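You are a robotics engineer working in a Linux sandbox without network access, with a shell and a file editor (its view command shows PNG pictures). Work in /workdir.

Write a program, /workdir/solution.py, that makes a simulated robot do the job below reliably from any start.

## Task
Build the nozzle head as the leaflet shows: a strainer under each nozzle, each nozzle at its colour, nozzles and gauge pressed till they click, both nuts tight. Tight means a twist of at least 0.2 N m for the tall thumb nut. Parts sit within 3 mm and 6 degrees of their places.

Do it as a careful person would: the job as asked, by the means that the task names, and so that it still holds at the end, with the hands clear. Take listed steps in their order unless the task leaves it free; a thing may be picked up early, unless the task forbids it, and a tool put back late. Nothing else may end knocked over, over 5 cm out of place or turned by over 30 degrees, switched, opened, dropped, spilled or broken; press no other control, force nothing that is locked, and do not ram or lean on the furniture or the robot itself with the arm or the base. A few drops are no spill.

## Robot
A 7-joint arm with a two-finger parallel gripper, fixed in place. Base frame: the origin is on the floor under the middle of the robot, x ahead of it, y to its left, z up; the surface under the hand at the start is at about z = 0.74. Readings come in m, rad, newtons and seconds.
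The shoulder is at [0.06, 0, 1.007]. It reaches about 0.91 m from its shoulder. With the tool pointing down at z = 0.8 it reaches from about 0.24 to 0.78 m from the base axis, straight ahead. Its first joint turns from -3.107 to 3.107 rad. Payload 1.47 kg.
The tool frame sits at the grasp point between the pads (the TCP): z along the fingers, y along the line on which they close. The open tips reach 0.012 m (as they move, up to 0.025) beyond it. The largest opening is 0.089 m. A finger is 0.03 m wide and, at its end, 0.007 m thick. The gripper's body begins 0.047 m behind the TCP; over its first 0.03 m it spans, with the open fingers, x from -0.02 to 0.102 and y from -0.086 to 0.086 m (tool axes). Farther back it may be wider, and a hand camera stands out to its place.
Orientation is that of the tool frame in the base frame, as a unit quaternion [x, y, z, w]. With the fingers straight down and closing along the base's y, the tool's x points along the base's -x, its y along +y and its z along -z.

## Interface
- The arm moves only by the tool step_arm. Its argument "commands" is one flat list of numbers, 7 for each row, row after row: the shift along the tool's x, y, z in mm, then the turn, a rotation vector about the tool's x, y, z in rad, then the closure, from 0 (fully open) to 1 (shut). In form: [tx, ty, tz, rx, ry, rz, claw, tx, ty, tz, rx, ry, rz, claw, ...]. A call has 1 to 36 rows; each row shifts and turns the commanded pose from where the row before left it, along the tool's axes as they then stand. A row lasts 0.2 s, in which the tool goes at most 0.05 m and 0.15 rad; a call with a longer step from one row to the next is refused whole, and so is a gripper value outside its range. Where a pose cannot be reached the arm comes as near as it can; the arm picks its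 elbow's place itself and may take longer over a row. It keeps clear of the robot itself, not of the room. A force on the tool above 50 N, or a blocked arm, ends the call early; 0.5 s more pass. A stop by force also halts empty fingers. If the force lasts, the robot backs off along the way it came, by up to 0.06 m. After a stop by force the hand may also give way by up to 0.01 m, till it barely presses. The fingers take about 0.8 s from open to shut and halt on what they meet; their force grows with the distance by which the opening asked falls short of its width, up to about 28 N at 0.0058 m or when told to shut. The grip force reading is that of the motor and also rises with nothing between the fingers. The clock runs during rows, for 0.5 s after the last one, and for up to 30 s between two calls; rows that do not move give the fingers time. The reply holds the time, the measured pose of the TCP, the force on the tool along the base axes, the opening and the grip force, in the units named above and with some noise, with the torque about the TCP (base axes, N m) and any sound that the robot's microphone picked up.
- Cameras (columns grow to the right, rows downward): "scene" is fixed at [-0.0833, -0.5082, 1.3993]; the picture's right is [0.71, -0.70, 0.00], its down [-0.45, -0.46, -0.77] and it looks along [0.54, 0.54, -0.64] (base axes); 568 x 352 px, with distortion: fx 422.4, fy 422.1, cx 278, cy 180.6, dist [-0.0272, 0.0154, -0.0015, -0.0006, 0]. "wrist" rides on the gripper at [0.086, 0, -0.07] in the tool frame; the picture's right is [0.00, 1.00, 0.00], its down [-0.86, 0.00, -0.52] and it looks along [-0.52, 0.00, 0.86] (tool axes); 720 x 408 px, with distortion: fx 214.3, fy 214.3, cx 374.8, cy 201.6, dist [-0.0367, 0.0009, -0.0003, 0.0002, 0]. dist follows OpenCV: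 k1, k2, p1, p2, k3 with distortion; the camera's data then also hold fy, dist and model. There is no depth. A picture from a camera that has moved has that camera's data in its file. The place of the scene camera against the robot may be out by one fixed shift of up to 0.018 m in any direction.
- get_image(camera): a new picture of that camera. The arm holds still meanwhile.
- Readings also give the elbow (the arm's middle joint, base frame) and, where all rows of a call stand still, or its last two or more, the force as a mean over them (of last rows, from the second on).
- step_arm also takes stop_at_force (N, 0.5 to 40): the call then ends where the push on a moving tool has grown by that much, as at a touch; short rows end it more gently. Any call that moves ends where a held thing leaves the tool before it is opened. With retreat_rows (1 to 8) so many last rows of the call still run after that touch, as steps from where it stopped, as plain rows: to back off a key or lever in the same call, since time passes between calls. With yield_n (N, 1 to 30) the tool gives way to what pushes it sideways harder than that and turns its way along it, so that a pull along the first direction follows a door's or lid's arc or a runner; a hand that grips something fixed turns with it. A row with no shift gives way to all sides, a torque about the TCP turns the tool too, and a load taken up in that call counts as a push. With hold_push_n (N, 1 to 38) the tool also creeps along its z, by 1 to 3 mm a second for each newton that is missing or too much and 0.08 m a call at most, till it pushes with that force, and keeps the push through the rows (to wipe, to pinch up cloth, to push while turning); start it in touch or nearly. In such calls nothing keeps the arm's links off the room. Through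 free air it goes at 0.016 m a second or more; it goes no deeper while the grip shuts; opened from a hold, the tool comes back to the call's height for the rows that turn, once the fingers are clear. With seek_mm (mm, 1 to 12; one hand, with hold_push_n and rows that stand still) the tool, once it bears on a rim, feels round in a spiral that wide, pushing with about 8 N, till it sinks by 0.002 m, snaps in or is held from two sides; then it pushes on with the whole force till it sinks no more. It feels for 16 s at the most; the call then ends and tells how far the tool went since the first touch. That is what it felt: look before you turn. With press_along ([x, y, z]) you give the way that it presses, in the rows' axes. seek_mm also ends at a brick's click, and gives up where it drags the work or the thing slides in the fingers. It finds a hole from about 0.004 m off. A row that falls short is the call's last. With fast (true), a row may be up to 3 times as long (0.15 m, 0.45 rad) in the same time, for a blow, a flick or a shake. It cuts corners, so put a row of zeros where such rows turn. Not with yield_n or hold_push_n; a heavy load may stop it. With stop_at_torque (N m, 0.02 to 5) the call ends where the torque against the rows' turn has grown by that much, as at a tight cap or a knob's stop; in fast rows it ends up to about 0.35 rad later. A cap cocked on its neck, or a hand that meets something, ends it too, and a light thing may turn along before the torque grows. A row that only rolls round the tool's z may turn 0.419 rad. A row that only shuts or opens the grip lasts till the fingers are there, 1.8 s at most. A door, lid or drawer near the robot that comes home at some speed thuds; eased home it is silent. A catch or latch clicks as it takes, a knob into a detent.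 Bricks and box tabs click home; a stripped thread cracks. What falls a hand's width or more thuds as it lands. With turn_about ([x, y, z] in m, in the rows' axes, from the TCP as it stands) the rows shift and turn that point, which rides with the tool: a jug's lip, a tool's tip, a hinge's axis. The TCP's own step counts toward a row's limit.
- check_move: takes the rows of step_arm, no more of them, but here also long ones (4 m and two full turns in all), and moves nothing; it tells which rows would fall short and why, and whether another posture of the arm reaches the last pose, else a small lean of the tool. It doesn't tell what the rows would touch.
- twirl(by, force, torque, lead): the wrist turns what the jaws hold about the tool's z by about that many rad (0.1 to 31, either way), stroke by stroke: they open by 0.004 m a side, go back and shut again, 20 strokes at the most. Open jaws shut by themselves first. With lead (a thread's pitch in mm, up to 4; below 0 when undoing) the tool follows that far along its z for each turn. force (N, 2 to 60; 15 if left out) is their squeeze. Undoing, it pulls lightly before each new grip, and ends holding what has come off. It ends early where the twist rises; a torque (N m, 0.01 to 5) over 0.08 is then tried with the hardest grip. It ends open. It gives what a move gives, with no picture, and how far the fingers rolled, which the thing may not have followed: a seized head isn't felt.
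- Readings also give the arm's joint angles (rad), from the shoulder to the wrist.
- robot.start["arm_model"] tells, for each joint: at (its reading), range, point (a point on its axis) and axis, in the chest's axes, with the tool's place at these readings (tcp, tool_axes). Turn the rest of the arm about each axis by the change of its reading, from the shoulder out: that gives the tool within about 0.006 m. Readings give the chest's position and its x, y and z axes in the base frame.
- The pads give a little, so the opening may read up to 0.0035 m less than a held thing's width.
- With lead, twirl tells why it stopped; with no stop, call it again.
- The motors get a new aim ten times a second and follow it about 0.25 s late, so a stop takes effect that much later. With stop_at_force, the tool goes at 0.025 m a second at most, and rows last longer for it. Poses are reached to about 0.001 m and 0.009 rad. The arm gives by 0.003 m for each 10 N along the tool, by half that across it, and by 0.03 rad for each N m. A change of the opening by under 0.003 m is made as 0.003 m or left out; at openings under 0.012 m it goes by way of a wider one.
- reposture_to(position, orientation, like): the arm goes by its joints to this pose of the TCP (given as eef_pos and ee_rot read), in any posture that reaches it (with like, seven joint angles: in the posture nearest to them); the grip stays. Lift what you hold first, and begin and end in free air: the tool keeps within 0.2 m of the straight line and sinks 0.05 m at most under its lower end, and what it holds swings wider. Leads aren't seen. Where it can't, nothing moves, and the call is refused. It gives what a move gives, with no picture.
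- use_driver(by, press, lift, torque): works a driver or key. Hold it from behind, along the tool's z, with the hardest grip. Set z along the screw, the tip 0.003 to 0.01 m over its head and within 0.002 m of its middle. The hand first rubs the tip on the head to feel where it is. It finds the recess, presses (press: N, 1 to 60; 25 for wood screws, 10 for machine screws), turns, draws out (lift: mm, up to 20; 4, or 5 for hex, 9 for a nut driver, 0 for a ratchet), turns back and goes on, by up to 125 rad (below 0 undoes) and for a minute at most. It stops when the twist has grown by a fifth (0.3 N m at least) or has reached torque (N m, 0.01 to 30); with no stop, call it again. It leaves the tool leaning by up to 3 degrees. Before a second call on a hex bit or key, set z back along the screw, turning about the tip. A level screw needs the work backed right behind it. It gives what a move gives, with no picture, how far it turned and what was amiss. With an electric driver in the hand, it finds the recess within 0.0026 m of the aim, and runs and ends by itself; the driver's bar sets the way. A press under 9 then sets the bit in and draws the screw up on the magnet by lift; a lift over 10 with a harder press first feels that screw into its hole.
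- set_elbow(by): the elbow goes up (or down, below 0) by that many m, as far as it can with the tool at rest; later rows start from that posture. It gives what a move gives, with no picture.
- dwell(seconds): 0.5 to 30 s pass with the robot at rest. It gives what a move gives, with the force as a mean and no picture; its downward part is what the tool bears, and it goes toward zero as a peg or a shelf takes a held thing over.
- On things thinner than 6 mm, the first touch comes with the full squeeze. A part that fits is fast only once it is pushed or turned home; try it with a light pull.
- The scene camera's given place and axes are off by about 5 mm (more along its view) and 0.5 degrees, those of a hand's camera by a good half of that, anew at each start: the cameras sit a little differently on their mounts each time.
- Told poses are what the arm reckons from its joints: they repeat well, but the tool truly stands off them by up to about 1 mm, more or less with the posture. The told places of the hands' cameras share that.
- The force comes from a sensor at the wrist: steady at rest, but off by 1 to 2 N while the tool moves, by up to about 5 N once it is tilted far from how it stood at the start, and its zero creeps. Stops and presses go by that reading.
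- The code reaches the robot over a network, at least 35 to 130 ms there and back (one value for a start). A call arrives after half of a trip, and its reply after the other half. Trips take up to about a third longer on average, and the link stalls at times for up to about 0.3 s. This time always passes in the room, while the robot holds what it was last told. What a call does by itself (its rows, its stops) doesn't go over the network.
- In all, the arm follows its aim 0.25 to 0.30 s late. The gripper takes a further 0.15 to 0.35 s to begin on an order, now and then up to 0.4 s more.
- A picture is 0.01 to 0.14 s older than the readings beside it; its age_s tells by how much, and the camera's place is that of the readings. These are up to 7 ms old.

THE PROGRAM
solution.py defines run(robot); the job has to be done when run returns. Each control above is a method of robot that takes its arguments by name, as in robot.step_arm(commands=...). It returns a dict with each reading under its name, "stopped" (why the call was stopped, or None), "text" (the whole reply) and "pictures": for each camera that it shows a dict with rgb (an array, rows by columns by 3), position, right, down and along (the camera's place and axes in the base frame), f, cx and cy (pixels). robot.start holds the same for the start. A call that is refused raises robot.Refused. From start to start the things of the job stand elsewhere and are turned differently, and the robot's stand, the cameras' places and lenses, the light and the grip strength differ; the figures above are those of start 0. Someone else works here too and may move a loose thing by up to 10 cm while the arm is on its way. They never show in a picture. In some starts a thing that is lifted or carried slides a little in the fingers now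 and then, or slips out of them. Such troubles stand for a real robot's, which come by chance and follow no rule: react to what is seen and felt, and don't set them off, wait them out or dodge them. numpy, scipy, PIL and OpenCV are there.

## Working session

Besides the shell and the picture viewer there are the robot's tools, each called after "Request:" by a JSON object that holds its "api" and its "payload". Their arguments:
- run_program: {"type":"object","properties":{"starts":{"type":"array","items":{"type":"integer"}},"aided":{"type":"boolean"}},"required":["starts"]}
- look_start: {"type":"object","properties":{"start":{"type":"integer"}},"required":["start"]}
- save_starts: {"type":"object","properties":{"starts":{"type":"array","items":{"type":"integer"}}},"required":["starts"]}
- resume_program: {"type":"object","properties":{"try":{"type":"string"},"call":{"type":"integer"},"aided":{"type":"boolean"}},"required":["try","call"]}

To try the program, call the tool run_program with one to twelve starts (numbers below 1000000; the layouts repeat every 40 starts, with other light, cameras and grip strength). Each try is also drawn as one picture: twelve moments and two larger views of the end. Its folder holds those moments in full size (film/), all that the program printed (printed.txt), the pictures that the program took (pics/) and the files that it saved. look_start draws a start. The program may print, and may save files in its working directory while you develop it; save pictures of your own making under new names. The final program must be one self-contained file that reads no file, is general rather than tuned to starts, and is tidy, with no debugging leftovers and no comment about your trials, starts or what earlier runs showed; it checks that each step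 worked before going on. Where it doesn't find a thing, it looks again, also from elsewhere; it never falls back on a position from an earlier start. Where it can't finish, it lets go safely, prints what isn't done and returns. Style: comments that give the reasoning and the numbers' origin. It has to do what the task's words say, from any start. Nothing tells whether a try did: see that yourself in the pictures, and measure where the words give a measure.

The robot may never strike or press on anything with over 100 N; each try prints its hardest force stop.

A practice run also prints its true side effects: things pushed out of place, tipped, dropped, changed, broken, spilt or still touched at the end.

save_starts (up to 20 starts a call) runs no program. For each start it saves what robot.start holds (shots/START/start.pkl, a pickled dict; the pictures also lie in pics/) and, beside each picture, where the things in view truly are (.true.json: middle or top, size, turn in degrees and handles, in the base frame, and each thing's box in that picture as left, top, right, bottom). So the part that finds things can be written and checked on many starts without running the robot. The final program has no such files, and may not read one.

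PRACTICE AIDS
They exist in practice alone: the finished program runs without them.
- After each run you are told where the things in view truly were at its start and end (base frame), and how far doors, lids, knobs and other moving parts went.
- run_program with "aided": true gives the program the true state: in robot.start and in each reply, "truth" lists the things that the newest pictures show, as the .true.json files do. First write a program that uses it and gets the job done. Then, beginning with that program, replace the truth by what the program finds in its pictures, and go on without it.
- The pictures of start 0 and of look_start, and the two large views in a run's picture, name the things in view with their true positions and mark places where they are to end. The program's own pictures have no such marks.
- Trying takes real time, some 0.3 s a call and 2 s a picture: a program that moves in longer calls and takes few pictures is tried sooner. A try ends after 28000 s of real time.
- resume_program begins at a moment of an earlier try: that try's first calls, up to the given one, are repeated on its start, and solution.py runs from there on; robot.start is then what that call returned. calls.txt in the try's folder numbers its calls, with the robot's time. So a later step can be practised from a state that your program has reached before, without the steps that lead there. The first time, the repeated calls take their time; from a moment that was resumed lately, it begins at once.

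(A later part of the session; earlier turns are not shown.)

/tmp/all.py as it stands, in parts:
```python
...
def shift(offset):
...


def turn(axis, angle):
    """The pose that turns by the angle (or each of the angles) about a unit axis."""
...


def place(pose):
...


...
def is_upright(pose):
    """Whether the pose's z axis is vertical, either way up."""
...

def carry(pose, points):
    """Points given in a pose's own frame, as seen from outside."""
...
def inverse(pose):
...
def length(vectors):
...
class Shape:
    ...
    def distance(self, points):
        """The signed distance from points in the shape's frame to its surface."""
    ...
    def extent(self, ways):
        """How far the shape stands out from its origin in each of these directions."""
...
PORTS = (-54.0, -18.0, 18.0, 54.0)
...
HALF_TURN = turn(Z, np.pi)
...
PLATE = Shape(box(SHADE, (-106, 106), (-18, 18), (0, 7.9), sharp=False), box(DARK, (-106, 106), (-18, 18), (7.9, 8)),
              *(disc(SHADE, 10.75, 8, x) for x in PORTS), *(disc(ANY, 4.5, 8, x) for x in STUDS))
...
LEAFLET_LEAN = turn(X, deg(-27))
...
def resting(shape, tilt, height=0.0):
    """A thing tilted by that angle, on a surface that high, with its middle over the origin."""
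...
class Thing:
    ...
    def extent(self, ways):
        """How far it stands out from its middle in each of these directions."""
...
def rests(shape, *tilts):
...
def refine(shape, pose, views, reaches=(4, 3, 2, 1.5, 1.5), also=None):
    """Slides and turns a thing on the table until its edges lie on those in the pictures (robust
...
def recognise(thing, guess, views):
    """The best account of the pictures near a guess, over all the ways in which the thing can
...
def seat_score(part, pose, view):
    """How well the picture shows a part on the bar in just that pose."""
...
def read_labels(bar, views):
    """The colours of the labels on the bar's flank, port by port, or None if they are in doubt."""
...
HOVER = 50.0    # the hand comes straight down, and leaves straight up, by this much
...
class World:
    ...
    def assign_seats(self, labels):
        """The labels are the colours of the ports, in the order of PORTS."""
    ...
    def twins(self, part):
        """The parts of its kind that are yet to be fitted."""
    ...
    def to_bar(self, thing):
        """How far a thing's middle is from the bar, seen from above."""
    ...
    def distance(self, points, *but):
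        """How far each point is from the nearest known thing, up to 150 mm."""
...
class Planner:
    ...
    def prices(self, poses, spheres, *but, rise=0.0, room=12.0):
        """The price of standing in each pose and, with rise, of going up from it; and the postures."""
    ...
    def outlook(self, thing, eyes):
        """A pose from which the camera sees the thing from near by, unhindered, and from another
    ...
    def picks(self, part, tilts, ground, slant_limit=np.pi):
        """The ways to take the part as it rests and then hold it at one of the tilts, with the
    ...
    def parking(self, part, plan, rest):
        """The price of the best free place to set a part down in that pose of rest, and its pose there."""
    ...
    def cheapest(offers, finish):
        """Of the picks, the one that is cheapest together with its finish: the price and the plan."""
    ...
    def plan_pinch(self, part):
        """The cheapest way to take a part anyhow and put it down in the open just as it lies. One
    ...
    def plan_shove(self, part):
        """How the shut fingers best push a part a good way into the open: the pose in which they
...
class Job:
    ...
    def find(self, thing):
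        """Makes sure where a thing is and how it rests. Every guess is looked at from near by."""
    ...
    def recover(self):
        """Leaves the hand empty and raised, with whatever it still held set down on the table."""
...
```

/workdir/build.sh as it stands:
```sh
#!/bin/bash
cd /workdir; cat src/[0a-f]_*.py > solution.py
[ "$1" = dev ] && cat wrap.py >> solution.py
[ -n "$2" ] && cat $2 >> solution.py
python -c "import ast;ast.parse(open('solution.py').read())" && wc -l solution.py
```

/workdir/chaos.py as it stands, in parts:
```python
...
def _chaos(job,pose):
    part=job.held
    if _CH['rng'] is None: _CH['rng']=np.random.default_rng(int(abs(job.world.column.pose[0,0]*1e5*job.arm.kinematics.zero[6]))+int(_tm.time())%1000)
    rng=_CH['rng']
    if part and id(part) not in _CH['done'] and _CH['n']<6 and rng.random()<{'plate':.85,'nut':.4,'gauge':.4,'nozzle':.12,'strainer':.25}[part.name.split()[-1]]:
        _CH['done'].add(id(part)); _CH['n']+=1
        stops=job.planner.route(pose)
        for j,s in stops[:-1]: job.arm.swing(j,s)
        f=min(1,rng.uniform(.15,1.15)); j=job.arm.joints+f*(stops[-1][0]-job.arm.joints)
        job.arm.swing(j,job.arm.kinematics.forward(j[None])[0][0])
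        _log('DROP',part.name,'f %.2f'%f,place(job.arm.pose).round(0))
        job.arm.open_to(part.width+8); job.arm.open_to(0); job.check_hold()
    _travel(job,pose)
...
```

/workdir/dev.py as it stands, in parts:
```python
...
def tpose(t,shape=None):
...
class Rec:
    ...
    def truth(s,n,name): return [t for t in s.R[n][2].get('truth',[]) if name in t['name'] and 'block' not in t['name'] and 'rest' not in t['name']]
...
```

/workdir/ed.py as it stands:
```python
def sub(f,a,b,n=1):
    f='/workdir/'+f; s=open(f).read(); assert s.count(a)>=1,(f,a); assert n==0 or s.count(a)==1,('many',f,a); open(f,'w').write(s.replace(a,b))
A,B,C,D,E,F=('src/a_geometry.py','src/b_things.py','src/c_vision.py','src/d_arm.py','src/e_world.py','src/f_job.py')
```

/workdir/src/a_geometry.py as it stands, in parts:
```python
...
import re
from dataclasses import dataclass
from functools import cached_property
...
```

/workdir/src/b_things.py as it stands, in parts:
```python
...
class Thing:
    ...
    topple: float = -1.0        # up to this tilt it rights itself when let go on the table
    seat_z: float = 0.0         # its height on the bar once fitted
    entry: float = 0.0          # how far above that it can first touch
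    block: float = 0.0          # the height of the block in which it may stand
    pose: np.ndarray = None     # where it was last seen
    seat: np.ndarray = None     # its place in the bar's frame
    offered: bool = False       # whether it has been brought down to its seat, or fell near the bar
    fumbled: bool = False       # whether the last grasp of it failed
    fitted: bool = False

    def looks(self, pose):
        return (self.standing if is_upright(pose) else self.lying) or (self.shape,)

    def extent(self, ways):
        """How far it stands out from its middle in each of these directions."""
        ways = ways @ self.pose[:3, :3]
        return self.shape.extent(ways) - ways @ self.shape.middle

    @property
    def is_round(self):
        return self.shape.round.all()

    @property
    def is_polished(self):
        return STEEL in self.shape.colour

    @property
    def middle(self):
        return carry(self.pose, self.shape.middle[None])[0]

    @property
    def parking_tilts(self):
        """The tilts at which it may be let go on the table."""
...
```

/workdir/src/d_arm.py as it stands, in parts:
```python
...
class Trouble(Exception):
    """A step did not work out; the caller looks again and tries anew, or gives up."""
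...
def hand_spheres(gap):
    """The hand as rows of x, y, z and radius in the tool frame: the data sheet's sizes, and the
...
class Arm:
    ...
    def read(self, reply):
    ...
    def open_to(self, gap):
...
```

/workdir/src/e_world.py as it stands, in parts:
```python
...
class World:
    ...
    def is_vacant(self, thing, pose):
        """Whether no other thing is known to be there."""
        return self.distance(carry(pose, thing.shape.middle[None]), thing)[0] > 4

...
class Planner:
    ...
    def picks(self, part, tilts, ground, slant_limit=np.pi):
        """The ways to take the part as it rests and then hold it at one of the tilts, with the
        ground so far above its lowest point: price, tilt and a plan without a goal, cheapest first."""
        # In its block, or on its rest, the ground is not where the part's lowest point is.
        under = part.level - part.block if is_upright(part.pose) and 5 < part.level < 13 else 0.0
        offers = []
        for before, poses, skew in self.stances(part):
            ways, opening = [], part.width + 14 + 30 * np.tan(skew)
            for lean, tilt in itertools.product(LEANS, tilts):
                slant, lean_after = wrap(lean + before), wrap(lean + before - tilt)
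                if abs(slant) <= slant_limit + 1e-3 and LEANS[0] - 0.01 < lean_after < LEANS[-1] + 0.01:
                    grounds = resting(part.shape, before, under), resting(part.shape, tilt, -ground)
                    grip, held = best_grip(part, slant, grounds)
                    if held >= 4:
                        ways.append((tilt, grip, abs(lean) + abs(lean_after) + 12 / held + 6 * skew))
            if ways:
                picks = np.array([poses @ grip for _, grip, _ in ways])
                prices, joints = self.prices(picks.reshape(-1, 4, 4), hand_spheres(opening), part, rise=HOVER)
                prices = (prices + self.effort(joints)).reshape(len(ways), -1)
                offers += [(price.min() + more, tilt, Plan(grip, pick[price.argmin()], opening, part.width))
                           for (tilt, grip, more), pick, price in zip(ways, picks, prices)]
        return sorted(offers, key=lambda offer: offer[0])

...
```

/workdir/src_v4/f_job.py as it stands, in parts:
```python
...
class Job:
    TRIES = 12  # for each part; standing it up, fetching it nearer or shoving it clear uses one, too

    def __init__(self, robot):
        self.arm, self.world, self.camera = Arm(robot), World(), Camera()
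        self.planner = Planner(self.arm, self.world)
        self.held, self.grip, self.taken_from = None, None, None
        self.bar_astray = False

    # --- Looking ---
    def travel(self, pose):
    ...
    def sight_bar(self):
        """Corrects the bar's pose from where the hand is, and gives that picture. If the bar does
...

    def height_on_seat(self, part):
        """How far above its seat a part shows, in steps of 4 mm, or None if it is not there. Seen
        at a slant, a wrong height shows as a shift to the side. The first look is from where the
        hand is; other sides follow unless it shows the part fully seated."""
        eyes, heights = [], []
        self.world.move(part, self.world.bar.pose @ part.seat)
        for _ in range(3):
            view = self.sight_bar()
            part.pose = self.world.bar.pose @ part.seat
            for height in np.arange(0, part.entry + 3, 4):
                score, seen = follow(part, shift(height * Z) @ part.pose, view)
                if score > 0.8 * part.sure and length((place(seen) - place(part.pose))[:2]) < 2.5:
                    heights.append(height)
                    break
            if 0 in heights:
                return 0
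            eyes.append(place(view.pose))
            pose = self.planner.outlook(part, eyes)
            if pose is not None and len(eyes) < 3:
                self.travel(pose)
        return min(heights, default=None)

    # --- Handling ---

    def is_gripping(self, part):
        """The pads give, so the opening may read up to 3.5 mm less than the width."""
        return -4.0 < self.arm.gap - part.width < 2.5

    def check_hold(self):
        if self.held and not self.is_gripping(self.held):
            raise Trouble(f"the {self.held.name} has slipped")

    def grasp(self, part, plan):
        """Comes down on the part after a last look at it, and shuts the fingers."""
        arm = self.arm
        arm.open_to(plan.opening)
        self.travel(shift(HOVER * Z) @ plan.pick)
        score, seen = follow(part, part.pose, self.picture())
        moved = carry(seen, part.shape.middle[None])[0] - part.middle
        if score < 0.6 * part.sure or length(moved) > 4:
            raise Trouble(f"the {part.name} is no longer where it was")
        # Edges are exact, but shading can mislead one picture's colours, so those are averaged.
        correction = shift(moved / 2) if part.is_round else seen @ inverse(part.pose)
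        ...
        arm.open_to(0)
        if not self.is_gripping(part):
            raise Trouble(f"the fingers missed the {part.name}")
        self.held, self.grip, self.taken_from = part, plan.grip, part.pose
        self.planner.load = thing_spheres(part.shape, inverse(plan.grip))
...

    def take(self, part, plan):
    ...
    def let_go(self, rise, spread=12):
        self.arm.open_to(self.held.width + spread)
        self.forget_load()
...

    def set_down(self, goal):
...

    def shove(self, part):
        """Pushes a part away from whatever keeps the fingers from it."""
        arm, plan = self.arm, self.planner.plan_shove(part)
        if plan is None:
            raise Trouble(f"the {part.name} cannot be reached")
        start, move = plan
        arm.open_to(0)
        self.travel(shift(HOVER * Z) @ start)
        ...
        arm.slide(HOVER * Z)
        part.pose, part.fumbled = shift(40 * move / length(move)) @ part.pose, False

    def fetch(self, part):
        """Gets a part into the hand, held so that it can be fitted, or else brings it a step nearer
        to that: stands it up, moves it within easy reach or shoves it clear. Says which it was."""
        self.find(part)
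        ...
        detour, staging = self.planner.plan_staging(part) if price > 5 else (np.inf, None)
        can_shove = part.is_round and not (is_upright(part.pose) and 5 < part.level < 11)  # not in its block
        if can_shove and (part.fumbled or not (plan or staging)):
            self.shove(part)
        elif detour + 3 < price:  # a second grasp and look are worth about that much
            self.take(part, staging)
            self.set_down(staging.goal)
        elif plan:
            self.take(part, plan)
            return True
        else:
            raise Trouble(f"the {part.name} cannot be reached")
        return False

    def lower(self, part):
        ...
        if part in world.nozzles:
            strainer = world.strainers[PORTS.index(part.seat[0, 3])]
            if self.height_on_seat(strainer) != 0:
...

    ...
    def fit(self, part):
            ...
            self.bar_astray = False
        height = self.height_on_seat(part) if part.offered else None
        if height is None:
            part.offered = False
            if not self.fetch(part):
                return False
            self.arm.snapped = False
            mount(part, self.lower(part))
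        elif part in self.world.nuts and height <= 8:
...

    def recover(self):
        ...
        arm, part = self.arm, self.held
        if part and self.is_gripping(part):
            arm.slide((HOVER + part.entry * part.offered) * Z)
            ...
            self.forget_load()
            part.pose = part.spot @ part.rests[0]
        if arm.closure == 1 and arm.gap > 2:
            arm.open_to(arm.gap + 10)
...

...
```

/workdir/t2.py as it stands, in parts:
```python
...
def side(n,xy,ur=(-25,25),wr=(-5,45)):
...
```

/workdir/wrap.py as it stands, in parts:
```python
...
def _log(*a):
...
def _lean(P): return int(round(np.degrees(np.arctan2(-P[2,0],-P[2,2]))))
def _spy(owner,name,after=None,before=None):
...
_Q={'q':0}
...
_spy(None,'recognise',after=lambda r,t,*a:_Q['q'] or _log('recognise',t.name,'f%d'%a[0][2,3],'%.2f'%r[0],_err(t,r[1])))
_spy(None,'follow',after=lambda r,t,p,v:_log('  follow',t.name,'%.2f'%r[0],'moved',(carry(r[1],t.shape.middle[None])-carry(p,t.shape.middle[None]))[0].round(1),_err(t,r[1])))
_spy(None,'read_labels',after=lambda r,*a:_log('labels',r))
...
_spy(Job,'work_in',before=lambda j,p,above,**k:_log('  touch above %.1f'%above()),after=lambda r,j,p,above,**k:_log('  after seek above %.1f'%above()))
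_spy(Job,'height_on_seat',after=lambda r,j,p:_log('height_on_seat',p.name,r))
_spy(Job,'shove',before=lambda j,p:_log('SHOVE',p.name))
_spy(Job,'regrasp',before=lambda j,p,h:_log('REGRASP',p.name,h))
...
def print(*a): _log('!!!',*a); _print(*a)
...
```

```bash
cd /workdir && python - <<'E'
from ed import *
sub(A,'from dataclasses import dataclass','from dataclasses import dataclass, replace')
sub(B,'''    fitted: bool = False

''','''    pinched: bool = False       # whether a pinch was the last means tried to get it clear
    fitted: bool = False

''')
sub(B,'''    @property
    def middle(self):''','''    @property
    def is_stowed(self):
        """Whether it stands in its block or lies on its rest."""
        return is_upright(self.pose) and 5 < self.level < 13

    @property
    def middle(self):''')
sub(E,'''        # In its block, or on its rest, the ground is not where the part's lowest point is.
        under = part.level - part.block if is_upright(part.pose) and 5 < part.level < 13 else 0.0
''','''        under = part.level - part.block if part.is_stowed else 0.0  # how far its lowest point is off the ground
''')
sub(E,'return self.distance(carry(pose, thing.shape.middle[None]), thing)[0] > 4','return self.distance(carry(pose, thing.shape.middle[None]), thing, self.easel)[0] > 4')
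sub(F,'self.held, self.grip, self.taken_from = None, None, None','self.held, self.plan, self.taken_from = None, None, None')
s=open('/workdir/'+F).read()
a=s.index('    def height_on_seat'); b=s.index('    def grasp')
s=s[:a]+'''    def height_on_seat(self, part):
        """How far above its seat a part shows, in steps of 4 mm, or None if it is not there. Seen
        at a slant, a wrong height shows as a shift to the side. The first look is from where the
        hand is; other sides follow unless it shows the part fully seated."""
        heights, eyes, shown = np.arange(0, part.entry + 3, 4), [], []
        self.world.move(part, self.world.bar.pose @ part.seat)
        for _ in range(3):
            view = self.sight_bar()
            part.pose = self.world.bar.pose @ part.seat
            scores = np.array([seat_score(part, shift(height * Z) @ part.pose, view) for height in heights])
            if scores.max() > part.sure:  # of heights that score much alike, the lowest is the likeliest
                shown.append(heights[np.argmax(np.minimum(scores, 0.6) - 0.015 * heights - (scores <= part.sure))])
            if 0 in shown:
                return 0
            eyes.append(place(view.pose))
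            pose = self.planner.outlook(part, eyes)
            if pose is not None and len(eyes) < 3:
                self.travel(pose)
        return min(shown, default=None)

    def height_on_any_seat(self, part):
        """The same for a part that may have fallen into the seat of one of its kind; it keeps that."""
        last_seen = part.pose
        for twin in self.world.twins(part):
            part.seat, twin.seat = twin.seat, part.seat
            height = self.height_on_seat(part)
            if height is not None:
                return height
        part.pose = last_seen
        return None

    # --- Handling ---

    def is_gripping(self):
        return -self.plan.slack < self.arm.gap - self.plan.width < 2.5

    def check_hold(self):
        if self.held and not self.is_gripping():
            raise Trouble(f"the {self.held.name} has slipped")

'''+s[b:]
open('/workdir/'+F,'w').write(s)
sub(F,'''        arm = self.arm
        arm.open_to(plan.opening)''','''        arm, self.plan = self.arm, plan
        arm.open_to(plan.opening)''')
sub(F,'        if not self.is_gripping(part):','        if not self.is_gripping():')
sub(F,'self.held, self.grip, self.taken_from = part, plan.grip, part.pose','self.held, self.taken_from = part, part.pose')
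sub(F,'self.arm.open_to(self.held.width + spread)','self.arm.open_to(self.plan.width + spread)')
sub(F,'''    def shove(self, part):
        """Pushes a part away from whatever keeps the fingers from it."""
        arm, plan = self.arm, self.planner.plan_shove(part)
        if plan is None:
            raise Trouble(f"the {part.name} cannot be reached")
        start, move = plan
        arm.open_to(0)''','''    def shove(self, part, start, move):
        arm = self.arm
        arm.open_to(0)''')
sub(F,'''        part.pose, part.fumbled = shift(40 * move / length(move)) @ part.pose, False
''','''        part.pose, part.fumbled = shift(move - 15 * move / length(move)) @ part.pose, False

    def dislodge(self, part):
        """Gets a part away from whatever keeps the fingers from it, by turns with a pinch and a shove."""
        pinch = self.planner.plan_pinch(part)[1]
        shove = None if part.is_stowed else self.planner.plan_shove(part)
        part.pinched = bool(pinch) and not (shove and part.pinched)
        if part.pinched:
            self.take(part, pinch)
            self.set_down(pinch.goal)
        elif shove:
            self.shove(part, *shove)
        else:
            if part.fumbled:  # it may be something else after all, so the search goes on without it
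                self.world.decoys.append(replace(part))
                part.pose = None
            part.fumbled = True
            raise Trouble(f"the {part.name} cannot be reached")
''')
sub(F,'''stands it up, moves it within easy reach or shoves it clear.''','''stands it up, moves it within easy reach or gets it clear.''')
sub(F,'''        can_shove = part.is_round and not (is_upright(part.pose) and 5 < part.level < 11)  # not in its block
        if can_shove and (part.fumbled or not (plan or staging)):
            self.shove(part)
''','''        if not (plan or staging) or (part.fumbled and not part.is_stowed):
            self.dislodge(part)
''')
sub(F,'''        elif plan:
            self.take(part, plan)
            return True
        else:
            raise Trouble(f"the {part.name} cannot be reached")
        return False''','''        else:
            self.take(part, plan)
            return True
        return False''')
sub(F,'self.grip','self.plan.grip',0)
sub(F,'strainer = world.strainers[PORTS.index(part.seat[0, 3])]','strainer = next(strainer for strainer in world.strainers if strainer.seat[0, 3] == part.seat[0, 3])')
sub(F,'''        height = self.height_on_seat(part) if part.offered else None
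        if height is None:
            part.offered = False
            if not self.fetch(part):
                return False
            self.arm.snapped = False
''','''        height = self.height_on_any_seat(part) if part.offered else None
        if height is None:
            part.offered = self.arm.snapped = False
            if not self.fetch(part):
                return False
''')
sub(F,'if part and self.is_gripping(part):','if part and self.is_gripping():')
sub(F,'offers = [self.planner.parking(part, self.plan.grip, tilt) for tilt in part.parking_tilts]','offers = [self.planner.parking(part, self.plan, resting(part.shape, tilt)) for tilt in part.parking_tilts]')
sub(F,'''            part.pose = part.spot @ part.rests[0]
''','''            part.pose, part.offered = part.spot @ part.rests[0], self.world.to_bar(part) < 40
''')
sub(F,'fetching it nearer or shoving it clear','fetching it nearer or getting it clear')
sub('wrap.py',"_spy(Job,'shove',before=lambda j,p:_log('SHOVE',p.name))","""_spy(Job,'shove',before=lambda j,p,*a:_log('SHOVE',p.name))
_spy(Planner,'plan_pinch',after=lambda r,*a:_log('PINCH %.1f'%r[0],r[1] and (round(r[1].width),_lean(r[1].pick))))
_SS=[]
_spy(None,'seat_score',after=lambda r,*a:_SS.append(round(float(r),2)))""")
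sub('wrap.py',"_log('height_on_seat',p.name,r))","(_log('height_on_seat',p.name,p.seat[0,3],r,_SS),_SS.clear()))")
sub('wrap.py',"_spy(None,'follow',after=lambda r,t,p,v:_log(","_spy(None,'seat_score',before=lambda *a:_Q.update(q=1),after=lambda *a:_Q.update(q=0))\n_spy(None,'follow',after=lambda r,t,p,v:_Q['q'] or _log(")
E
./build.sh dev; grep -n "def grasp" -A22 src/f_job.py | head -40
```

```text
1997 solution.py
195:    def grasp(self, part, plan):
196-        """Comes down on the part after a last look at it, and shuts the fingers."""
197-        arm, self.plan = self.arm, plan
198-        arm.open_to(plan.opening)
199-        self.travel(shift(HOVER * Z) @ plan.pick)
200-        score, seen = follow(part, part.pose, self.picture())
201-        moved = carry(seen, part.shape.middle[None])[0] - part.middle
202-        if score < 0.6 * part.sure or length(moved) > 4:
203-            raise Trouble(f"the {part.name} is no longer where it was")
204-        # Edges are exact, but shading can mislead one picture's colours, so those are averaged.
205-        correction = shift(moved / 2) if part.is_round else seen @ inverse(part.pose)
206-        pick, part.pose, part.fumbled = correction @ plan.pick, correction @ part.pose, True
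207-        blocked = arm.slide_to(shift(0.7 * HOVER * Z) @ pick, touch=6, step=5) or arm.slide_to(pick, touch=5, step=4)
208-        if blocked and arm.pose[2, 3] - pick[2, 3] > 2.5:
209-            raise Trouble(f"something is in the way to the {part.name}")
210-        arm.open_to(0)
211-        if not self.is_gripping():
212-            raise Trouble(f"the fingers missed the {part.name}")
213-        self.held, self.taken_from = part, part.pose
214-        self.planner.load = thing_spheres(part.shape, inverse(plan.grip))
215-        part.pose, part.fumbled = None, False
216-
217-    def take(self, part, plan):
```

```bash
cd /workdir && cat > chaos2.py <<'E'

# ---- dev: first lays some parts against the leaflet or the bar ----
def _mess(job):
    w,pl=job.world,job.planner; rng=np.random.default_rng(int(_tm.time()*1000)%100000)
    for k,part in enumerate((w.strainers[rng.integers(4)],w.nozzles[rng.integers(4)],w.nuts[0])):
        if k==2 and rng.random()<.5: continue
        try:
            job.find(part)
            if is_upright(part.pose):
                t=np.arccos(part.rests[1][2,2])
                plan=pl.cheapest(pl.picks(part,[t,-t],0.0),lambda plan,tilt:pl.parking(part,plan,resting(part.shape,tilt)))[1]
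                if plan is None: continue
                job.take(part,plan); job.set_down(plan.goal); job.find(part)
            if is_upright(part.pose): continue
            wall='L' if rng.random()<.6 else 'B'
            F=w.leaflet.pose@inverse(LEAFLET_LEAN) if wall=='L' else w.bar.pose@(HALF_TURN if rng.random()<.5 else np.eye(4))@shift(-36*Y)
            def parking(part,plan,rest):
                e=part.shape.extent(rest[1,:3][None])[0]
                goals=np.array([F@shift([x,-(e*(.8 if wall=='L' else 1)+1.5),0])@turn(Z,a)@rest for x in rng.uniform(-110,110,4) for a in (0,np.pi)])
                price=pl.prices(goals@plan.grip,hand_spheres(plan.width+20),part,rise=HOVER,room=4.)[0]+99*(w.distance(place(goals),w.bar,w.leaflet,w.easel,part)<50)
                return price.min(),goals[price.argmin()]
            pl.parking=parking
            try: plan=pl.plan_pinch(part)[1]
            finally: del pl.parking
            if plan is None: continue
            _log('MESS',part.name,wall,place(plan.goal).round(0))
            job.take(part,plan); job.set_down(plan.goal)
        except Trouble as t:
            _log('mess trouble',t); job.recover()
_survey=Job.survey
def _survey2(job):
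    _survey(job); _mess(job); return True
Job.survey=_survey2
E
sed -i "s/_CH\['n'\]<6/_CH['n']<3/; s/{'plate':.85,'nut':.4,'gauge':.4,'nozzle':.12,'strainer':.25}/{'plate':.7,'nut':.3,'gauge':.4,'nozzle':.06,'strainer':.15}/; s/if part and id(part) not in/if part and _CH.get('on') and id(part) not in/" chaos.py
sed -i "s/_survey(job); _mess(job); return True/_survey(job); _mess(job); _CH['on']=1; return True/" chaos2.py
cat chaos.py chaos2.py > /tmp/ch.py; ./build.sh dev /tmp/ch.py
cat > t70.py <<'E'
from dev import *
r=Rec('026_start23'); w=World(); B=tpose(r.truth(364,'manifold')[0]); w.bar.pose=B; w.assign_seats(read_labels(w.bar,[r.view(n) for n in r.pics[10:14]]))
for p in w.strainers+w.nozzles: p.fitted=True
w.plate.offered=True; w.move(w.plate,B@w.plate.seat)
for n in [n for n in r.pics if 362<n<=377]:
    v=r.view(n); print(n,[round(refine(l,B,[v])[0],2) for l in w.bar.standing],[round(seat_score(w.plate,shift(h*Z)@w.plate.pose,v),2) for h in range(0,29,4)])
V=[r.view(n) for n in r.pics if 362<n<=377][1:]
s,p=recognise(w.plate,shift(44*Z)@w.plate.spot,V); print(s,carry(p,PLATE.middle[None]),np.degrees(np.arccos(p[2,2])))
E
python t70.py; export OMP_NUM_THREADS=1 OPENBLAS_NUM_THREADS=1; (python t16.py $(seq 0 19) > /tmp/o1 &  python t16.py $(seq 20 39) > /tmp/o2; wait); cat /tmp/o1 /tmp/o2 | cut -c1-200 | grep -E 'NONE|Error|!' | head -50
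```

```text
2048 solution.py
364 [np.float64(0.2), np.float64(0.11)] [np.float64(0.0), np.float64(0.0), np.float64(0.0), np.float64(0.0), np.float64(0.0), np.float64(0.0), np.float64(0.0), np.float64(0.01)]
367 [np.float64(0.27), np.float64(0.64)] [np.float64(0.02), np.float64(0.01), np.float64(0.0), np.float64(-0.0), np.float64(0.15), np.float64(0.0), np.float64(0.1), np.float64(0.02)]
370 [np.float64(0.31), np.float64(0.67)] [np.float64(0.02), np.float64(0.02), np.float64(0.08), np.float64(0.24), np.float64(0.17), np.float64(0.16), np.float64(0.05), np.float64(0.0)]
373 [np.float64(0.41), np.float64(0.75)] [np.float64(0.0), np.float64(0.19), np.float64(0.19), np.float64(0.15), np.float64(0.0), np.float64(0.09), np.float64(0.0), np.float64(0.0)]
377 [np.float64(0.17), np.float64(0.47)] [np.float64(0.0), np.float64(0.06), np.float64(0.05), np.float64(0.06), np.float64(0.05), np.float64(0.07), np.float64(0.06), np.float64(0.18)]
0.4585706148528116 [[388.73  90.53  71.5 ]] 11.971042351725524
0 16s th F1.5(0) sweep5 j-2.3! | th F1.3(0) sweep5 j-2.4!
1 14s th F1.3(0) sweep5 j-2.5! | th F1.4(0) sweep5 j-2.5!
2 5s th F1.4(0) sweep5 j-2.7! | th F1.4(0) sweep5 j-2.7!
3 14s th F3.5(0) sweep5 j-2.5! | th F1.3(0) sweep5 j-2.0!
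4 16s th F1.3(0) sweep5 j-2.5! | th F1.3(0) sweep5 j-2.1!
5 16s th F1.4(0) sweep5 j-2.4! | th F1.4(0) sweep5 j-2.5!
6 15s th F1.3(0) sweep5 j-2.5! | th F1.3(0) sweep5 j-2.4!
7 9s th F1.4(0) sweep5 j-2.4! | th F1.4(0) sweep5 j-2.3!
8 13s th F1.4(0) sweep5 j-2.4! | th F1.3(0) sweep5 j-2.4!
9 12s th F2.7(0) sweep5 j-2.5! | th F1.4(0) sweep5 j-2.4!
10 17s th F1.3(0) sweep5 j-2.2! | th F1.3(0) sweep5 j-1.8!
11 20s th F1.5(0) sweep5 j-2.5! | th S1.9(10,10,t0) F1.5(0) sweep5 j-2.7!
12 16s th F1.3(0) sweep5 j-2.5! | th F1.3(0) sweep5 j-2.0!
13 23s th F1.6(0) sweep5 j-2.5! | th F1.5(0) sweep5 j-1.8!
14 25s th F1.3(0) sweep5 j-1.9! | th F1.4(0) sweep5 j-2.2!
15 30s th F1.3(0) sweep5 j-2.5! | th F1.4(0) sweep5 j-2.6!
16 22s th F1.3(0) sweep5 j-2.4! | th F1.3(0) sweep5 j-2.4!
17 12s th F1.3(0) sweep5 j-2.5! | th F1.3(0) sweep5 j-2.5!
18 23s th F1.3(0) sweep5 j-2.4! | th F1.3(0) sweep5 j-2.4!
19 28s th F1.4(0) sweep5 j-2.6! | th F1.5(0) sweep5 j-2.6!
20 19s th F1.3(0) sweep5 j-2.4! | th F1.3(0) sweep5 j-1.9!
21 14s th F1.4(0) sweep5 j-2.5! | th F1.4(0) sweep5 j-2.3!
22 15s th F1.3(0) sweep5 j-2.3! | th F1.3(0) sweep5 j-2.3!
23 14s th F1.3(0) sweep5 j-2.5! | th F1.4(0) sweep5 j-2.4!
24 16s th F1.3(0) sweep5 j-2.5! | th F1.3(0) sweep5 j-2.4!
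25 15s th S1.8(10,10,t0) F1.4(0) sweep5 j-1.8! | th F1.4(0) sweep5 j-2.5!
26 17s th F1.4(0) sweep5 j-2.7! | th S2.0(-10,-10,t0) F1.4(0) sweep5 j-2.7!
27 15s th F1.3(0) sweep5 j-2.4! | th F1.3(0) sweep5 j-1.9!
28 14s th F1.3(0) sweep5 j-2.5! | th F1.3(0) sweep5 j-2.5!
29 14s th F1.3(0) sweep5 j-2.3! | th F1.3(0) sweep5 j-2.3!
30 17s th F1.3(0) sweep5 j-2.5! | th F1.3(0) sweep5 j-2.5!
31 23s th S1.8(10,10,t0) F1.4(0) sweep5 j-1.8! | th F1.3(0) sweep5 j-2.3!
32 19s th F1.3(0) sweep5 j-2.3! | th F1.3(0) sweep5 j-1.8!
33 17s ke F8.1(0)! | th F1.4(0) sweep5 j-2.4! | th F1.4(0) sweep5 j-2.3!
34 17s th F1.4(0) sweep5 j-2.4! | th F1.4(0) sweep5 j-2.0!
35 17s ke F8.9(-10)! | th F1.5(0) sweep5 j-2.5! | th F4.2(0) sweep4 j-2.4!
36 26s re S9.5(28,28,t97)! S4.0(-20,58,t19) F1.5(0) | th F1.4(0) sweep5 j-2.3! | th F1.4(0) sweep5 j-2.2!
37 25s th F1.5(0) sweep6 j-2.5! | th F1.4(0) sweep5 j-2.3!
38 24s th F1.5(0) sweep5 j-2.6! | th F1.5(0) sweep5 j-2.2!
39 21s th F2.0(0) sweep5 j-2.6! | th F1.5(0) sweep5 j-2.0!
```

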